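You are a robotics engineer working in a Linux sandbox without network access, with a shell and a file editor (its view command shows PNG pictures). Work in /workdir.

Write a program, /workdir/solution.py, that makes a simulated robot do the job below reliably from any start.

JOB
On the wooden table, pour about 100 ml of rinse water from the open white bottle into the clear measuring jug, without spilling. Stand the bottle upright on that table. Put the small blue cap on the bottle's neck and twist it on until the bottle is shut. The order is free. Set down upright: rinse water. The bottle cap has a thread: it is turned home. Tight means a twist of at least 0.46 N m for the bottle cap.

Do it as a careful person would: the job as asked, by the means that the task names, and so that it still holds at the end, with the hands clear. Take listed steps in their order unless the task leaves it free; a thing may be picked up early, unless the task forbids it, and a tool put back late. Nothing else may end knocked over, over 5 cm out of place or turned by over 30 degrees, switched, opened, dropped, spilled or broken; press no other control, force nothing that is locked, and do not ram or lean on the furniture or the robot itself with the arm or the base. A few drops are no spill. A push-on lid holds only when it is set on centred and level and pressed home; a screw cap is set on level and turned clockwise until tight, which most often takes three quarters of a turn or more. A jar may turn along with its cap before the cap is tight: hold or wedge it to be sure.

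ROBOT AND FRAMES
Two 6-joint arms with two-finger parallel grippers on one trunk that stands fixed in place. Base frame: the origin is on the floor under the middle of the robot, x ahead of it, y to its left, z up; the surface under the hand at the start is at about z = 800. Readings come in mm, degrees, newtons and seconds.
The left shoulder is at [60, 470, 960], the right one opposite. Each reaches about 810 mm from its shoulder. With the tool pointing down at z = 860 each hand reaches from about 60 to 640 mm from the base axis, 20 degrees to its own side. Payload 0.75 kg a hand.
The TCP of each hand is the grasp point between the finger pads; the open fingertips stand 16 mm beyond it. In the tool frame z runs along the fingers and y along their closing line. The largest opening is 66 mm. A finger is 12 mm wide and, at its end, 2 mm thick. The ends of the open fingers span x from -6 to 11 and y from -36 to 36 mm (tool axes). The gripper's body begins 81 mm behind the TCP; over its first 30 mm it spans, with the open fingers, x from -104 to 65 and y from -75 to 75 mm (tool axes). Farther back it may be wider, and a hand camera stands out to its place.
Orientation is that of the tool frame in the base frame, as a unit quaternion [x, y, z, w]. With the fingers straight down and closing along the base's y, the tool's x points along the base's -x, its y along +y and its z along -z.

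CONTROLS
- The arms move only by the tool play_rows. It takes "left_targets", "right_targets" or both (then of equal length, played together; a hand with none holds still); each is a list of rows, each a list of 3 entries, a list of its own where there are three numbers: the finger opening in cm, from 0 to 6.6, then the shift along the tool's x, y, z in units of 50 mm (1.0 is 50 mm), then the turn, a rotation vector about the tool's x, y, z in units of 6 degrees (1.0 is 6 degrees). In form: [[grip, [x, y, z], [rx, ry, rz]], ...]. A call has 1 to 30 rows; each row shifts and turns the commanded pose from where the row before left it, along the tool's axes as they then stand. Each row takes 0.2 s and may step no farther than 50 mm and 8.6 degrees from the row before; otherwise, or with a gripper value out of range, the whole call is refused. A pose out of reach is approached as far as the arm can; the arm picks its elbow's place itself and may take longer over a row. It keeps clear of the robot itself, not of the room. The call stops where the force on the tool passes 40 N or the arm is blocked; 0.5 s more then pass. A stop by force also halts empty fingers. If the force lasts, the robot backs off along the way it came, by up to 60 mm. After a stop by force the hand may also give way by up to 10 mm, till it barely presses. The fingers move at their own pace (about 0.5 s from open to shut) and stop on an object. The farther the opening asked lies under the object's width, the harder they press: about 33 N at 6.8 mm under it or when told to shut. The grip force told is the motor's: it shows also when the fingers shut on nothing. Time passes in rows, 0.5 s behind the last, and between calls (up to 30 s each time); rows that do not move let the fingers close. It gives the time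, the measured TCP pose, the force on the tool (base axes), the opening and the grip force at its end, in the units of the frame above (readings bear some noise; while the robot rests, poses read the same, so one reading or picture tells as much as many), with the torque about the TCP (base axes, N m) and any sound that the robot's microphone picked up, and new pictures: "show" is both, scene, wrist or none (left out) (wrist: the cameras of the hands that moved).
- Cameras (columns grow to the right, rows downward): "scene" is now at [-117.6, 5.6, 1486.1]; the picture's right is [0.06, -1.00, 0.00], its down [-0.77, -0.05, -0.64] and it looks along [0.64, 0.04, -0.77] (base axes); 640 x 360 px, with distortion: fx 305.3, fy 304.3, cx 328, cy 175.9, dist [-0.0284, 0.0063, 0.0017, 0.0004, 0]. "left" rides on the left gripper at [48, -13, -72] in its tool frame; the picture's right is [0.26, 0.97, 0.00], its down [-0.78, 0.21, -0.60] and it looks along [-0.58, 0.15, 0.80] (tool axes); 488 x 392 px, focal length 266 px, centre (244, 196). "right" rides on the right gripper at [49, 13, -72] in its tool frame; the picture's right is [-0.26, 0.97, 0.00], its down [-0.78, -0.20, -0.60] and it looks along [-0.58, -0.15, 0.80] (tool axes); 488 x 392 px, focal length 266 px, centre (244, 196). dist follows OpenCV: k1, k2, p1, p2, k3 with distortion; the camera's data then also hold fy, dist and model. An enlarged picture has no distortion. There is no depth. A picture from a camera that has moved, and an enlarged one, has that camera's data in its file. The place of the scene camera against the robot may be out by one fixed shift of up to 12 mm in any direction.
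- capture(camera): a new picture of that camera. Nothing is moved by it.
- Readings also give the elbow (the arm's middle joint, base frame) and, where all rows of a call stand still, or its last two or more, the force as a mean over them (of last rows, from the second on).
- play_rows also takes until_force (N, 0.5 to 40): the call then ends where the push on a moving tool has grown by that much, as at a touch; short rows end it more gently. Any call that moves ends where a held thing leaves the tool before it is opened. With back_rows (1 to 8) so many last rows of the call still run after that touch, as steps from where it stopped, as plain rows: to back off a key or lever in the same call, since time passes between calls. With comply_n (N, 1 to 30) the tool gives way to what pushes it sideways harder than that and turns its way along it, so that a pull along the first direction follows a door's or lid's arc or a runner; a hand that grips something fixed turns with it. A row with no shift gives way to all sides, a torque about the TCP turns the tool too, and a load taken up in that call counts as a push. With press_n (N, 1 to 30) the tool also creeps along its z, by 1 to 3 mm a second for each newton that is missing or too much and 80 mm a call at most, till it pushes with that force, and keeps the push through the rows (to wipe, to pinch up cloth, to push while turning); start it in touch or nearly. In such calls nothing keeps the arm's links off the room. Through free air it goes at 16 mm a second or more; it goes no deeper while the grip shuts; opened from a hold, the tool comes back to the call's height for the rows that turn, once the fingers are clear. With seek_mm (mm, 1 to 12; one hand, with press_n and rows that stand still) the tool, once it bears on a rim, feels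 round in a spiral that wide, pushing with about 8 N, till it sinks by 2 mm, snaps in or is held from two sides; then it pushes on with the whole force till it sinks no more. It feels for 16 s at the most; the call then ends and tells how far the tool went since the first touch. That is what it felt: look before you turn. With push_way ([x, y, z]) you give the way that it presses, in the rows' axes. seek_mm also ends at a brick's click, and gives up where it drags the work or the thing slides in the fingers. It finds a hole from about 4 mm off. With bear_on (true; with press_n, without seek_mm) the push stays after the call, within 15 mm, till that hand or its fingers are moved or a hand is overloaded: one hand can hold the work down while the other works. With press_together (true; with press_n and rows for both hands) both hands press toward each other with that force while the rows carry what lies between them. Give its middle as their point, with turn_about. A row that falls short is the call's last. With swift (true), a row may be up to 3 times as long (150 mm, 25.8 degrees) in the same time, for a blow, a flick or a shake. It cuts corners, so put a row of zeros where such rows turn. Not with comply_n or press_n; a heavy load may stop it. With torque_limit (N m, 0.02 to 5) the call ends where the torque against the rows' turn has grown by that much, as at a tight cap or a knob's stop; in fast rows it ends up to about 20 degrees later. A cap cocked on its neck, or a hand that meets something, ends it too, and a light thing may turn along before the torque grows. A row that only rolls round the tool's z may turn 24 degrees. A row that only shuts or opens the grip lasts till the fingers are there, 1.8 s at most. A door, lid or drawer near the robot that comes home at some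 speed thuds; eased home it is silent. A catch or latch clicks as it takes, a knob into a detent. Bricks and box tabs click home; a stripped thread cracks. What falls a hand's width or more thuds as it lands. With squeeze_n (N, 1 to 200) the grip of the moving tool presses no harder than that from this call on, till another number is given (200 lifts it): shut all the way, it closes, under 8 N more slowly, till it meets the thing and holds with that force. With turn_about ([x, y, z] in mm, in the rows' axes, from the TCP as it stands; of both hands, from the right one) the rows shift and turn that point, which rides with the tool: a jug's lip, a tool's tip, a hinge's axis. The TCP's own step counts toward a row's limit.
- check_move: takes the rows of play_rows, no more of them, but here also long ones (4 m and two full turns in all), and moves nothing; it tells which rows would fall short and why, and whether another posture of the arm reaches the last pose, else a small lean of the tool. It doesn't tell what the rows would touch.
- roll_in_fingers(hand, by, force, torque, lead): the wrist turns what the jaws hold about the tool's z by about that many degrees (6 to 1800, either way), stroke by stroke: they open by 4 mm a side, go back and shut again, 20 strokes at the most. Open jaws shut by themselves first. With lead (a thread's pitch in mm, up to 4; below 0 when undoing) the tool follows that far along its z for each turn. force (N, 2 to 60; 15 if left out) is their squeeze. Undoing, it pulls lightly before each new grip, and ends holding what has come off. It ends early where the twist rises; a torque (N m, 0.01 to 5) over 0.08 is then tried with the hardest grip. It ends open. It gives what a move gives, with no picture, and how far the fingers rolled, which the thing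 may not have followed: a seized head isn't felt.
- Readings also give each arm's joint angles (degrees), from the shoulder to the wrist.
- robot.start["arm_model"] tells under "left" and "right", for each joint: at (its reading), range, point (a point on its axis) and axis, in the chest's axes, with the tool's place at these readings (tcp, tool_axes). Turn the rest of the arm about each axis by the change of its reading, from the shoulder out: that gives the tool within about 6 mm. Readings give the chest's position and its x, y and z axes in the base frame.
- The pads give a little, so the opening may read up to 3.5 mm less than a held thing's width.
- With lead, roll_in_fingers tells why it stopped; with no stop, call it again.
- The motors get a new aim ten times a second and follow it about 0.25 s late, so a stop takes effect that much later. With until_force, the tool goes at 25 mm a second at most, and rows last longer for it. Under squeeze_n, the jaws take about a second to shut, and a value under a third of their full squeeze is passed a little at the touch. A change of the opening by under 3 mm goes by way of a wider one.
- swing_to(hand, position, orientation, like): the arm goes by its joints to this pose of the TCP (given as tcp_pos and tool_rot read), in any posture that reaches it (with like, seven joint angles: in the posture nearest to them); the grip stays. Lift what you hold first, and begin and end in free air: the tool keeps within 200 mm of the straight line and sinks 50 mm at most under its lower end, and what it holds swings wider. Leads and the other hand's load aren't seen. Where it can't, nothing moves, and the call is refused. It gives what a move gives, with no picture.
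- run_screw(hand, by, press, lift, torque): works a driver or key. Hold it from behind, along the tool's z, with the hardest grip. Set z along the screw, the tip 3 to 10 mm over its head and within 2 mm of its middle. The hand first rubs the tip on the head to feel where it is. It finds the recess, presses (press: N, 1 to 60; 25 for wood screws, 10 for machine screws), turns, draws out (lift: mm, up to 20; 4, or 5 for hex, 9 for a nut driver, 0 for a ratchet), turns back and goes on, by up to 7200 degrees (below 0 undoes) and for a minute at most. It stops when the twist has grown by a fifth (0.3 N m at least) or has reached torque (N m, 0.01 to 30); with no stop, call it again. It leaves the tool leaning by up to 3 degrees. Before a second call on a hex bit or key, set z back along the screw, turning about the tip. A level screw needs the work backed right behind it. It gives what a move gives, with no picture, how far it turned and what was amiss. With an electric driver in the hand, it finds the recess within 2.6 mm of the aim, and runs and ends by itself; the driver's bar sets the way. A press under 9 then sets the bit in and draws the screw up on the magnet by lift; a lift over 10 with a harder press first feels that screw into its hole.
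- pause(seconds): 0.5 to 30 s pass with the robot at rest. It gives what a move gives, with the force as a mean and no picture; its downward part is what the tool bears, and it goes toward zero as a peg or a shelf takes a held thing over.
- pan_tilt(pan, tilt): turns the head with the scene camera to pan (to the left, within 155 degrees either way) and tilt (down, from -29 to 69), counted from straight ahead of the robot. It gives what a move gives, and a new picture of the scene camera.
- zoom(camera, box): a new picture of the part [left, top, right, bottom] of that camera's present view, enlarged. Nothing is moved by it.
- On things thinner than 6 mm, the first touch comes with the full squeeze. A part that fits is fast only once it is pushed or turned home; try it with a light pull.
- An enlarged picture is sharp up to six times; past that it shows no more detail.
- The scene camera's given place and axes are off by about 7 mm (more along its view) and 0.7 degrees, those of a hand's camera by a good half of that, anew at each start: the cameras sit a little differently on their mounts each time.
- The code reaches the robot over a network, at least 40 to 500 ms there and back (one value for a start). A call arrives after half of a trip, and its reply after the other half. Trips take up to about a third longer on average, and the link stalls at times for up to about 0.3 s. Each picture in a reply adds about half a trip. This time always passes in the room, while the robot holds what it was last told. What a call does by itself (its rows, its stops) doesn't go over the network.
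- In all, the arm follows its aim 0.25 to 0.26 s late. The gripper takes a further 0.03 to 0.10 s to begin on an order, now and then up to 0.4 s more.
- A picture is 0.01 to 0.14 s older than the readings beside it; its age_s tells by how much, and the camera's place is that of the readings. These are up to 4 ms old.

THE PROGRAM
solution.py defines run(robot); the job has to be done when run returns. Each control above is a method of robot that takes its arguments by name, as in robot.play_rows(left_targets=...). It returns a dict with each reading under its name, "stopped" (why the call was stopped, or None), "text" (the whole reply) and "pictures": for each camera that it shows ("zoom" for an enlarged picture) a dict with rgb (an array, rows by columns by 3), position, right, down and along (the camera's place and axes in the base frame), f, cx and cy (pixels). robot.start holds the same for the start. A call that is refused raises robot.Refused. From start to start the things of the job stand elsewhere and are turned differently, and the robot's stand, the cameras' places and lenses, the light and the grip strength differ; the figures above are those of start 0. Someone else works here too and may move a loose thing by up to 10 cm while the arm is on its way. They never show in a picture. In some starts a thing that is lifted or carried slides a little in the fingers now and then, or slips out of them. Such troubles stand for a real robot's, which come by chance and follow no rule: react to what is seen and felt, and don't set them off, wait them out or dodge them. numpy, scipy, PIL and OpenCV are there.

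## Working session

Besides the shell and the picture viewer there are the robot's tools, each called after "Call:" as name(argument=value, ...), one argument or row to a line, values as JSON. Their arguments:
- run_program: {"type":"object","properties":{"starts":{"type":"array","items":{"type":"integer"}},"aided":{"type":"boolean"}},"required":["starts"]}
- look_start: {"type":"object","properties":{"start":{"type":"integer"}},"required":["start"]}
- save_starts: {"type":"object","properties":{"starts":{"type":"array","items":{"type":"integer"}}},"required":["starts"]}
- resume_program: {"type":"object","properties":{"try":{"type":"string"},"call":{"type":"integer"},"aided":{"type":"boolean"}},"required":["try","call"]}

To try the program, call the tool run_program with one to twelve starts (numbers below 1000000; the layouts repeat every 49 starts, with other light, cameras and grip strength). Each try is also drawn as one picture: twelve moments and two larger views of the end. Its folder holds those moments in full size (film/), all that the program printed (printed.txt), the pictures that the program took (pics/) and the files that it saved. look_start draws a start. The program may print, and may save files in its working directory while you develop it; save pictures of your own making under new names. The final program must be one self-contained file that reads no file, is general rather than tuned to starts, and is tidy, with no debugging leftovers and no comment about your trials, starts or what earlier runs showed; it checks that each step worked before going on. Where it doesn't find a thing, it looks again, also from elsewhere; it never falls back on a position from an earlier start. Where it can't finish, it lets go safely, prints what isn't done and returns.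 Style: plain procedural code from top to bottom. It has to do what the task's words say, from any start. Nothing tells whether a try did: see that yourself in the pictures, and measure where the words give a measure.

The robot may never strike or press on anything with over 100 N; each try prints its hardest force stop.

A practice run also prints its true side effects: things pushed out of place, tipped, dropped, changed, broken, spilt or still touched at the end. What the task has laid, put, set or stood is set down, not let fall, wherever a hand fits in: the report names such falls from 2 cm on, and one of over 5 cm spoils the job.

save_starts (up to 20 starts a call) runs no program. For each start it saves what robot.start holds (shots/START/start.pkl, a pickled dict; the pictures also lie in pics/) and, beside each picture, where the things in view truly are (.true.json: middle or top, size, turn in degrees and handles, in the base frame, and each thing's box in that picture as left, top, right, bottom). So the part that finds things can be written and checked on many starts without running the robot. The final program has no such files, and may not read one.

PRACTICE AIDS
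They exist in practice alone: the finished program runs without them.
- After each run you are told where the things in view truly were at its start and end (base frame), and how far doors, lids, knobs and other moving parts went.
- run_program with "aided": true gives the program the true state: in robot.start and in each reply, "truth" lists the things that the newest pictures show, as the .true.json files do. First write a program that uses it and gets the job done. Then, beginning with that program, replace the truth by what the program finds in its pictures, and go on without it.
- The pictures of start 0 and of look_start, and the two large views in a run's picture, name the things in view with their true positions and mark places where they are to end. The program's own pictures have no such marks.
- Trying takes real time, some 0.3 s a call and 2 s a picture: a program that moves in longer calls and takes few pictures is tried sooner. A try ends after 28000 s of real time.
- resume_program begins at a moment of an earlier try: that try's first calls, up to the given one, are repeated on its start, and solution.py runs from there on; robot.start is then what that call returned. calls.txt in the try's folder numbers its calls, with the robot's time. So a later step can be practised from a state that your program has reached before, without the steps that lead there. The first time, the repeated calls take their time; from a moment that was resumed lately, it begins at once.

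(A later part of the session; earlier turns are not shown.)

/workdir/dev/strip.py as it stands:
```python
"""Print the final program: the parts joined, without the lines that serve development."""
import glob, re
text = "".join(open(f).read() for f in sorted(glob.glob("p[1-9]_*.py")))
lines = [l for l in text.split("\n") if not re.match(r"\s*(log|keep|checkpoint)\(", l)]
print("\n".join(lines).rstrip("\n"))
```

```bash
cd /workdir; ls dev; cat dev/build.sh; wc -l dev/p*.py
```

```text
brief.sh
build.sh
chk.py
e1.py
e10.py
e11.py
e12.py
e13.py
e14.py
e15.py
e16.py
e17.py
e2.py
e20.py
e21.py
e22.py
e23.py
e24.py
e25.py
e26.py
e27.py
e28.py
e3.py
e4.py
e5.py
e6.py
e7.py
e8.py
e9.py
ex.sh
fit.py
hist.py
lay.py
lib0.py
lib1.py
m.png
m0.png
m1.png
mock.py
mont.py
moved.py
notips.pkl
old
ortho.py
p1_core.py
p2_view.py
p3_shapes.py
p4_room.py
p5_calib.py
p6_find.py
p7_plan.py
p8_pour.py
p9_cap.py
prof.py
reg.py
strip.py
t1.py
t10.py
t11.py
t12.py
t13.py
t14.py
t15.py
t16.py
t17.py
t18.py
t19.py
t2.py
t20.py
t21.py
t22.py
t23.py
t24.py
t25.py
t3.py
t30.py
t31.py
t32.py
t33.py
t34.py
t35.py
t4.py
t40.py
t41.py
t42.py
t43.py
t44.py
t45.py
t46.py
t47.py
t48.py
t49.py
t5.py
t50.py
t51.py
t52.py
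t53.py
t54.py
t55.py
t56.py
t57.py
t6.py
t7.py
t8.py
t9.py
tx.py
v.py
vis.py
wet.pkl
x_cap.py
x_common.py
x_log.py
#!/bin/bash
# debug build: build.sh ; final build: build.sh final
cd /workdir/dev
if [ "$1" = final ]; then python3 strip.py > ../solution.py; else cat p[1-9]_*.py x_log.py > ../solution.py; fi
python3 -m py_compile ../solution.py && (python3 -m pyflakes ../solution.py 2>/dev/null; wc -l ../solution.py)
  285 dev/p1_core.py
  173 dev/p2_view.py
  131 dev/p3_shapes.py
  130 dev/p4_room.py
  169 dev/p5_calib.py
  108 dev/p6_find.py
  170 dev/p7_plan.py
  305 dev/p8_pour.py
  306 dev/p9_cap.py
   19 dev/prof.py
 1796 total
```

```bash
cd /workdir/dev; cat -n p1_core.py p2_view.py
```

```text
     1	"""Pour about 100 ml from the bottle into the jug, stand the bottle up and screw its cap on.
     2	
     3	Lengths are in mm and angles in degrees, in the robot's base frame unless said otherwise.
     4	"""
     5	from functools import partial
     6	from types import SimpleNamespace
     7	
     8	import cv2
     9	import numpy as np
    10	from scipy.optimize import least_squares
    11	from scipy.spatial import cKDTree
    12	from scipy.spatial.transform import Rotation
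    13	
    14	X, Y, Z = np.eye(3)
    15	HANDS = ("left", "right")
    16	TABLE = 800.0
    17	
    18	
    19	class GiveUp(Exception):
    20	    """A step has failed for good."""
    21	
    22	
    23	class Dropped(Exception):
    24	    """What a hand held has slipped out of it."""
    25	
    26	
    27	# ---------------------------------------------------------------- arm geometry
    28	
    29	SIDE = {"left": -1.0, "right": 1.0}
    30	SHOULDER = {"left": np.array([60.0, 470, 960]), "right": np.array([60.0, -470, 960])}
    31	UPPER_ARM = np.array([60.0, 0, 300])
    32	FOREARM, WRIST_TO_TCP = 300.0, 199.7
    33	JOINT_RANGE = np.array([[-175, 175], [-104, 70], [2, 178], [-175, 175], [-105, 126], [-175, 175]])
    34	
    35	
    36	def unit(v):
    37	    return v / np.linalg.norm(v, axis=-1, keepdims=True)
    38	
    39	
    40	def turn(vector):
    41	    """Rotation matrix of a rotation vector."""
    42	    return cv2.Rodrigues(np.radians(np.asarray(vector, float)))[0]
    43	
    44	
    45	def turn_of(matrix):
    46	    """Rotation vector of a rotation matrix."""
    47	    return np.degrees(Rotation.from_matrix(matrix).as_rotvec())
    48	
    49	
    50	def heading(vector):
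    51	    return np.degrees(np.arctan2(vector[1], vector[0]))
    52	
    53	
    54	def toward(yaw):
    55	    return turn(Z * yaw)[:, 0]
    56	
    57	
    58	def from_side(yaw, pitch=0.0):
    59	    """Tool pointing along a heading, its camera on top, and pitched down."""
    60	    return turn(Z * yaw) @ turn(Y * (90 + pitch)) @ turn(Z * 180)
    61	
    62	
    63	def from_above(yaw):
    64	    return turn(Z * yaw) @ turn(Y * 180)
    65	
    66	
    67	def chain(hand, q):
    68	    """TCP, tool axes, elbow and wrist at the six joint angles q."""
    69	    side = SIDE[hand]
    70	    axes = turn(Z * side * q[0]) @ turn(Y * q[1])
    71	    elbow = SHOULDER[hand] + axes @ UPPER_ARM
    72	    axes = axes @ turn(Y * q[2])
    73	    wrist = elbow + axes[:, 2] * FOREARM
    74	    axes = axes @ turn(Z * side * q[3]) @ turn(Y * q[4]) @ turn(Z * side * q[5])
    75	    return wrist + axes[:, 2] * WRIST_TO_TCP, axes, elbow, wrist
    76	
    77	
    78	def forward(hand, q):
    79	    return chain(hand, q)[:2]
    80	
    81	
    82	def posture(hand, tcp, axes):
    83	    """The joint angles, elbow up and wrist unflipped, that give a tool pose; None if it is out of reach."""
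    84	    side, upper = SIDE[hand], np.linalg.norm(UPPER_ARM)
    85	    wrist = tcp - axes[:, 2] * WRIST_TO_TCP - SHOULDER[hand]
    86	    reach = np.linalg.norm(wrist)
    87	    if not 50 < reach < upper + FOREARM - 1:
    88	        return None
    89	    rise = np.arcsin(wrist[2] / reach)
    90	    upper_rise = rise + np.arccos((upper ** 2 + reach ** 2 - FOREARM ** 2) / (2 * upper * reach))
    91	    fore_rise = rise - np.arccos((FOREARM ** 2 + reach ** 2 - upper ** 2) / (2 * FOREARM * reach))
    92	    lift = 90 - np.degrees(upper_rise + np.arctan2(UPPER_ARM[0], UPPER_ARM[2]))
    93	    bend = 90 - np.degrees(fore_rise) - lift
    94	    rest = (turn(Z * heading(wrist)) @ turn(Y * (lift + bend))).T @ axes
    95	    return np.array([side * heading(wrist), lift, bend, side * heading(rest[:, 2]),
    96	                     np.degrees(np.arccos(np.clip(rest[2, 2], -1, 1))), side * heading(rest[2] * [-1, 1, 1])])
    97	
    98	
    99	def jacobian(hand, q, point):
   100	    """Shift (mm) and turn (degrees) of a point of the tool per degree of each joint."""
   101	    tcp, axes = forward(hand, q)
   102	    columns = []
   103	    for step in np.eye(6) * 0.01:
   104	        tcp1, axes1 = forward(hand, q + step)
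   105	        columns.append(np.r_[tcp1 - tcp + (axes1 - axes) @ point, turn_of(axes1 @ axes.T)] / 0.01)
   106	    return np.array(columns).T
   107	
   108	
   109	def eased(steps):
   110	    """Fractions from 0 to 1 that start and end softly, none of them over 1 / steps apart."""
   111	    count = int(np.ceil(steps)) + (2 if steps > 2 else 0)
   112	    speed = np.minimum(1.0, 0.5 * np.minimum(np.arange(count) + 1, count - np.arange(count)))
   113	    return np.cumsum(speed) / speed.sum()
   114	
   115	
   116	def line_path(hand, q, poses, mm=25.0, degrees=6.0):
   117	    """Joint angles along straight moves from q through tool poses; None if the arm cannot follow them."""
   118	    path = [q]
   119	    for tcp, axes in poses:
   120	        if path[-1] is None:
   121	            return None
   122	        tcp0, axes0 = forward(hand, path[-1])
   123	        spin = turn_of(axes0.T @ axes)
   124	        for t in eased(max(np.linalg.norm(tcp - tcp0) / mm, np.linalg.norm(spin) / degrees, 1)):
   125	            q = posture(hand, tcp0 + (tcp - tcp0) * t, axes0 @ turn(spin * t))
   126	            if q is None or np.abs(q - path[-1]).max() > 30 + degrees:
   127	                return None
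   128	            path.append(q)
   129	    return path
   130	
   131	
   132	def joint_path(hand, q0, q1, mm=35.0, degrees=7.0):
   133	    """Joint angles along a move that is straight in joint space."""
   134	    poses = [forward(hand, q0 + (q1 - q0) * t) for t in np.linspace(0, 1, 13)]
   135	    steps = max(max(np.linalg.norm(b[0] - a[0]) / mm, np.linalg.norm(turn_of(a[1].T @ b[1])) / degrees)
   136	                for a, b in zip(poses, poses[1:])) * 12
   137	    return [q0] + [q0 + (q1 - q0) * t for t in eased(max(steps, np.abs(q1 - q0).max() / 10, 1))]
   138	
   139	
   140	# ---------------------------------------------------------------- moving the arms
   141	
   142	# A joint stays put while its aim lies within this many degrees of the point of balance.
   143	STICKING = np.array([0.10, 1.0, 0.28, 0.12, 0.2, 0.2])
   144	MOST_SAG = np.array([1.0, 3.5, 2.0, 2.5, 2.5, 3.0])
   145	
   146	
   147	def read_joints(reply, hand):
   148	    return np.delete(np.array(reply[hand + "_joint angles"], float), 2)
   149	
   150	
   151	def read_pose(reply, hand):
   152	    return np.array(reply[hand + "_tcp_pos"], float), Rotation.from_quat(reply[hand + "_tool_rot"]).as_matrix()
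   153	
   154	
   155	def new_arm(reply, hand):
   156	    """What is kept of an arm: its calibration, its aim, where its joints sit in their friction and what it holds.
   157	
   158	    `mouth` is that of a held bottle and `cap` the open side of a held cap, both in the tool frame;
   159	    `table` is the table's height as this arm measures it.
   160	    """
   161	    tcp, axes = read_pose(reply, hand)
   162	    camera = reply["pictures"][hand]
   163	    eye_axes = np.array([camera["right"], camera["down"], camera["along"]]).T
   164	    return SimpleNamespace(offsets=np.zeros(6), eye=axes.T @ (camera["position"] - tcp),
   165	                           eye_axes=turn(turn_of(axes.T @ eye_axes)), aim=(tcp, axes),
   166	                           sag=np.zeros(6), slack=np.zeros(6), grip=6.6, mouth=None, cap=None, table=TABLE)
   167	
   168	
   169	def joints(job, hand):
   170	    """True joint angles."""
   171	    return read_joints(job.now, hand) + job.arms[hand].offsets
   172	
   173	
   174	def true_pose(hand, read_q, read_tcp, offsets):
   175	    """True tool pose; the TCP's reading is finer than those of the joints."""
   176	    tcp, axes = forward(hand, read_q + offsets)
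   177	    return tcp + read_tcp - forward(hand, read_q)[0], axes
   178	
   179	
   180	def tool_pose(job, hand):
   181	    return true_pose(hand, read_joints(job.now, hand), read_pose(job.now, hand)[0], job.arms[hand].offsets)
   182	
   183	
   184	def opening(job, hand):
   185	    return job.now[hand + "_opening"]
   186	
   187	
   188	def check_holds(job):
   189	    for hand, arm in job.arms.items():
   190	        if (arm.mouth is not None or arm.cap is not None) and opening(job, hand) < 24:
   191	            arm.mouth = arm.cap = None
   192	            raise Dropped
   193	
   194	
   195	def wait(job, seconds):
   196	    job.now = job.robot.pause(seconds=seconds)
   197	    check_holds(job)
   198	
   199	
   200	def play(job, hand, aims, rest=1, **options):
   201	    """Lead the arm's aim through joint angles. Returns why the robot stopped early, or None."""
   202	    arm = job.arms[hand]
   203	    rows = []
   204	    for q in aims:
   205	        tcp, axes = forward(hand, q)
   206	        spin = turn_of(arm.aim[1].T @ axes)
   207	        shift = tcp - arm.aim[0]
   208	        parts = int(max(np.linalg.norm(shift) / 48, np.linalg.norm(spin) / 8.4)) + 1
   209	        for part in range(parts):
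   210	            step = (arm.aim[1] @ turn(spin * part / parts)).T @ shift / parts
   211	            rows.append([arm.grip, (step / 50).tolist(), (spin / parts / 6).tolist()])
   212	        arm.aim = (tcp, axes)
   213	    rows += [[arm.grip, [0, 0, 0], [0, 0, 0]]] * rest
   214	    for first in range(0, len(rows), 30):
   215	        job.now = job.robot.play_rows(**{hand + "_targets": rows[first:first + 30]}, **options)
   216	        if job.now["stopped"]:
   217	            log('STOPPED', hand, job.now["stopped"][:90], job.now["clock"], job.now[hand + '_contact_force'], read_joints(job.now, hand))
   218	            arm.aim, arm.slack = read_pose(job.now, hand), np.zeros(6)
   219	        check_holds(job)
   220	        if job.now["stopped"]:
   221	            return job.now["stopped"]
   222	    return None
   223	
   224	
   225	def follow(job, hand, path, slack=None, free=True, **options):
   226	    """Move along true joint angles, leading each joint by its sag and friction.
   227	
   228	    `slack` sets the friction lead outright; a move that is not `free` may end in contact.
   229	    """
   230	    arm = job.arms[hand]
   231	    aims = []
   232	    for before, q in zip(path, path[1:]):
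   233	        arm.slack = np.clip(arm.slack + 8 * (q - before) / STICKING, -1, 1) if slack is None else slack
   234	        aims.append(q - arm.offsets + arm.sag + arm.slack * STICKING)
   235	    stopped = play(job, hand, aims, **options)
   236	    if free and not stopped:
   237	        lag = aims[-1] - read_joints(job.now, hand) - arm.slack * STICKING
   238	        arm.sag = np.clip(lag, -MOST_SAG, MOST_SAG)
   239	    return stopped
   240	
   241	
   242	def pose_error(job, hand, goal, axes, point):
   243	    tcp, now_axes = tool_pose(job, hand)
   244	    return np.r_[goal - tcp - now_axes @ point, turn_of(axes @ now_axes.T)]
   245	
   246	
   247	def nudge(job, hand, error, point, fine=False, **options):
   248	    """One small move against a pose error. A fine one leaves the elbow, which is erratic, at rest."""
   249	    q = joints(job, hand)
   250	    weights = np.array([1, 1, 1] + [0.7 if fine else 3.0] * 3)
   251	    matrix = jacobian(hand, q, point) * weights[:, None]
   252	    damping = np.diag([0.3, 0.3, 100.0 if fine else 0.5, 0.3, 0.3, 0.3])
   253	    step = np.linalg.lstsq(np.vstack([matrix, damping]), np.r_[error * weights, np.zeros(6)], rcond=None)[0]
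   254	    step[np.linalg.norm(matrix, axis=0) * np.abs(step) < 0.2] = 0
   255	    return follow(job, hand, [q, q + step], slack=np.sign(step), **options)
   256	
   257	
   258	def settle(job, hand, goal, axes, within=1.5, point=np.zeros(3), tries=8):
   259	    """Creep until a point of the tool is at the goal. Returns the distance that is left."""
   260	    for _ in range(tries):
   261	        error = pose_error(job, hand, goal, axes, point)
   262	        distance, angle = np.linalg.norm(error[:3]), np.linalg.norm(error[3:])
   263	        if distance < within and angle < 1.2:
   264	            break
   265	        nudge(job, hand, error, point, fine=distance < 3 and angle < 1.0 and axes[2, 2] < -0.9)
   266	    log('  settled', hand, _, pose_error(job, hand, goal, axes, point).round(1), job.arms[hand].sag.round(2))
   267	    return np.linalg.norm(pose_error(job, hand, goal, axes, point)[:3])
   268	
   269	
   270	def roll(job, hand, degrees, pace=8.0):
   271	    """Roll the tool about its axis, clockwise as seen from behind, leaving the other joints' aims as they are."""
   272	    aim = posture(hand, *job.arms[hand].aim)
   273	    steps = eased(max(abs(degrees) / pace, 1))
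   274	    play(job, hand, [aim + np.r_[np.zeros(5), SIDE[hand] * degrees * step] for step in steps], rest=2)
   275	
   276	
   277	def set_grip(job, hand, width, squeeze=200):
   278	    job.arms[hand].grip = width / 10
   279	    play(job, hand, [], rest=4, squeeze_n=squeeze)
   280	
   281	
   282	def relax(job, hand):
   283	    """Bring the aim back to where the arm is, so that it no longer presses on anything."""
   284	    q = joints(job, hand)
   285	    follow(job, hand, [q, q], slack=np.zeros(6), free=False)
   286	
   287	
   288	# ---------------------------------------------------------------- cameras and outlines
   289	
   290	def picture_axes(picture):
   291	    return turn(turn_of(np.array([picture["right"], picture["down"], picture["along"]]).T))
   292	
   293	
   294	def make_view(picture, position, axes):
   295	    """A picture together with its camera's true place and axes."""
   296	    rgb = np.ascontiguousarray(picture["rgb"][:, :, :3])
   297	    soft = cv2.GaussianBlur(rgb.astype(np.float32), (0, 0), 0.8)
   298	    return SimpleNamespace(rgb=rgb, position=position, axes=axes, size=np.array(rgb.shape[1::-1]),
   299	                           focal=np.array([picture["f"], picture.get("fy", picture["f"])], float),
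   300	                           centre=np.array([picture["cx"], picture["cy"]], float),
   301	                           dist=picture.get("dist"), soft=soft,
   302	                           blue=(soft[..., 2] - soft[..., 0]) / (soft[..., 2] + soft[..., 0] + 20))
   303	
   304	
   305	def placed(view, position, axes):
   306	    return SimpleNamespace(**{**vars(view), "position": position, "axes": axes})
   307	
   308	
   309	def project(view, points):
   310	    """Pixel places of points; those behind the camera land far outside the picture."""
   311	    local = (np.asarray(points, float) - view.position) @ view.axes
   312	    xy = np.where(local[..., 2:] > 1, local[..., :2] / np.maximum(local[..., 2:], 1), 9.0)
   313	    if view.dist is not None:
   314	        k1, k2, p1, p2, _ = view.dist
   315	        x, y = xy[..., 0], xy[..., 1]
   316	        r2 = np.minimum(x * x + y * y, 3.0)
   317	        xy = xy * (1 + k1 * r2 + k2 * r2 * r2)[..., None] + np.stack(
   318	            [2 * p1 * x * y + p2 * (r2 + 2 * x * x), p1 * (r2 + 2 * y * y) + 2 * p2 * x * y], -1)
   319	    return xy * view.focal + view.centre
   320	
   321	
   322	def along_rays(position, rays, height):
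   323	    return position + rays * (height - position[2]) / rays[..., 2:]
   324	
   325	
   326	def on_plane(view, pixels, height):
   327	    """Where the rays through pixels of an undistorted view meet a level plane."""
   328	    xy = (np.asarray(pixels, float) - view.centre) / view.focal
   329	    return along_rays(view.position, np.concatenate([xy, np.ones_like(xy[..., :1])], -1) @ view.axes.T, height)
   330	
   331	
   332	def in_picture(view, pixels, border=1.0):
   333	    return np.all((pixels > border) & (pixels < view.size - border), -1)
   334	
   335	
   336	def sample(image, pixels):
   337	    """Interpolated image values at a table of pixel places."""
   338	    return cv2.remap(image, (pixels - 0.5).astype(np.float32), None, cv2.INTER_LINEAR,
   339	                     borderMode=cv2.BORDER_REPLICATE)
   340	
   341	
   342	def camera_pose(job, name):
   343	    if name == "scene":
   344	        position, axes = job.scene_pose
   345	        return position + job.scene_error[3:], axes @ turn(job.scene_error[:3])
   346	    tcp, axes = tool_pose(job, name)
   347	    return tcp + axes @ job.arms[name].eye, axes @ job.arms[name].eye_axes
   348	
   349	
   350	def lens_of(job, name):
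   351	    """A camera's whole view as it now stands, without taking a picture."""
   352	    return placed(job.lenses[name], *camera_pose(job, name))
   353	
   354	
   355	def look(job, name):
   356	    """A whole picture of a camera."""
   357	    return make_view(job.robot.capture(camera=name)["pictures"][name], *camera_pose(job, name))
   358	
   359	
   360	def look_box(job, name, box):
   361	    """An enlarged picture of a box of pixels."""
   362	    reply = job.robot.zoom(camera=name, box=[int(round(edge)) for edge in box])
   363	    return make_view(reply["pictures"]["zoom"], *camera_pose(job, name))
   364	
   365	
   366	def look_at(job, name, point, radius):
   367	    """An enlarged picture of a ball round a point, or of as much of it as the camera has in view."""
   368	    lens = lens_of(job, name)
   369	    pixels = project(lens, point + radius * np.vstack([np.eye(3), -np.eye(3)]) @ lens.axes.T)
   370	    share = np.clip((np.ptp(pixels, axis=0) / lens.size).max(), 1 / 6, 0.95)
   371	    corner = np.clip(pixels.mean(0) - share * lens.size / 2, 0, (1 - share) * lens.size)
   372	    return look_box(job, name, np.r_[corner, corner + share * lens.size])
   373	
   374	
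   375	def circles(profile, count=48):
   376	    """Points of a round body, given as (radius, height) pairs, in its own frame."""
   377	    angles = np.linspace(0, 2 * np.pi, count, endpoint=False)
   378	    return np.vstack([np.c_[r * np.cos(angles), r * np.sin(angles), np.full(count, z)] for r, z in profile])
   379	
   380	
   381	def leaning(lean):
   382	    """Axes of a body that leans by a rotation vector about x and y."""
   383	    return turn([lean[0], lean[1], 0])
   384	
   385	
   386	def silhouette(view, points):
   387	    """Indices of the points that make up the outline of a convex body."""
   388	    return cv2.convexHull(project(view, points).astype(np.float32), returnPoints=False)[:, 0]
   389	
   390	
   391	def outline(view, shape, origin, axes, count=90):
   392	    """Evenly spread points on the outline of a convex shape, and their outward normals in the picture."""
   393	    corners = shape[silhouette(view, origin + shape @ axes.T)]
   394	    corners = np.vstack([corners, corners[:1]])
   395	    pixels = project(view, origin + corners @ axes.T)
   396	    steps = np.diff(pixels, axis=0)
   397	    run = np.r_[0, np.cumsum(np.linalg.norm(steps, axis=1) + 1e-6)]
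   398	    places = (np.arange(count) + 0.5) / count * run[-1]
   399	    points = np.stack([np.interp(places, run, corners[:, k]) for k in range(3)], 1)
   400	    normals = unit(steps[np.searchsorted(run, places) - 1][:, ::-1] * [1, -1] + 1e-9)
   401	    outward = np.sum(normals * (project(view, origin + points @ axes.T) - pixels.mean(0)), 1)
   402	    return points, normals * np.sign(outward)[:, None]
   403	
   404	
   405	def covered(view, pixels, points, margin=2.0):
   406	    """Which pixels lie within the outline of a convex body."""
   407	    hull = cv2.convexHull(project(view, points).astype(np.float32))
   408	    return np.array([cv2.pointPolygonTest(hull, (float(u), float(v)), True) > -margin for u, v in pixels], bool)
   409	
   410	
   411	def find_edges(view, image, pixels, normals, reach, contrast):
   412	    """Along each normal, the offset at which the image falls most steeply, and whether it does so clearly."""
   413	    offsets = np.arange(-np.ceil(reach) - 3, np.ceil(reach) + 4)
   414	    places = pixels[:, None] + normals[:, None] * offsets[None, :, None]
   415	    values = sample(image, places)
   416	    fall = values[:, :-2] - values[:, 2:]
   417	    best = 2 + np.argmax(fall[:, 2:-2] * (1 - 0.3 * (offsets[3:-3] / (reach + 1)) ** 2), 1)
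   418	    rows = np.arange(len(pixels))
   419	    before, peak, after = (fall[rows, best + k] for k in (-1, 0, 1))
   420	    shift = np.clip((after - before) / (2 * np.maximum(2 * peak - before - after, 1e-6)), -1, 1)
   421	    clear = (values[rows, best - 1] - values[rows, best + 3] > contrast) & (peak >= np.maximum(before, after))
   422	    return offsets[best + 1] + shift, clear & in_picture(view, places[rows, best + 1], 3)
   423	
   424	
   425	def fit_outline(view, edges_of, start, spread, reaches, axes_of=leaning):
   426	    """Fit a pose (x, y, z and the numbers from which axes_of makes the axes) to edges in a picture.
   427	
   428	    edges_of(view, origin, axes) lists (points, normals, image, contrast); `spread` tells how far each
   429	    number may be from `start`; the search narrows through `reaches`, in mm.
   430	    Returns the pose, and the share of the edge points in view that agree with it.
   431	    """
   432	    def misses(x):
   433	        return np.sum((project(view, x[:3] + points @ axes_of(x[3:]).T) - found) * normals, 1) / noise
   434	
   435	    def residuals(x):
   436	        miss = misses(x)
   437	        return np.r_[np.sign(miss) * np.sqrt(np.log1p(miss ** 2)), (x - start) / spread]
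   438	
   439	    pose = np.array(start, float)
   440	    for reach in reaches:
   441	        origin, axes = pose[:3], axes_of(pose[3:])
   442	        scale = view.focal[0] / max((origin - view.position) @ view.axes[:, 2], 30.0)
   443	        matches, sought, noise = np.zeros((0, 7)), 0, max(0.15 * reach * scale, 0.6)
   444	        for points, normals, image, contrast in edges_of(view, origin, axes):
   445	            if len(points):
   446	                pixels = project(view, origin + points @ axes.T)
   447	                offsets, clear = find_edges(view, image, pixels, normals, max(reach * scale, 2), contrast)
   448	                matches = np.vstack([matches, np.c_[points, normals, pixels + normals * offsets[:, None]][clear]])
   449	                sought += in_picture(view, pixels, 3).sum()
   450	        if len(matches) < 12:
   451	            return pose, 0.0
   452	        points, normals, found = np.hsplit(matches, [3, 5])
   453	        pose = least_squares(residuals, pose, x_scale=np.minimum(spread, 1), max_nfev=25).x
   454	    return pose, np.sum(np.abs(misses(pose)) < 2.0) / max(sought, 30)
   455	
   456	
   457	def best_fit(view, edges_of, starts, spread, reaches):
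   458	    return max((fit_outline(view, edges_of, start, spread, reaches) for start in starts), key=lambda fit: fit[1])
```

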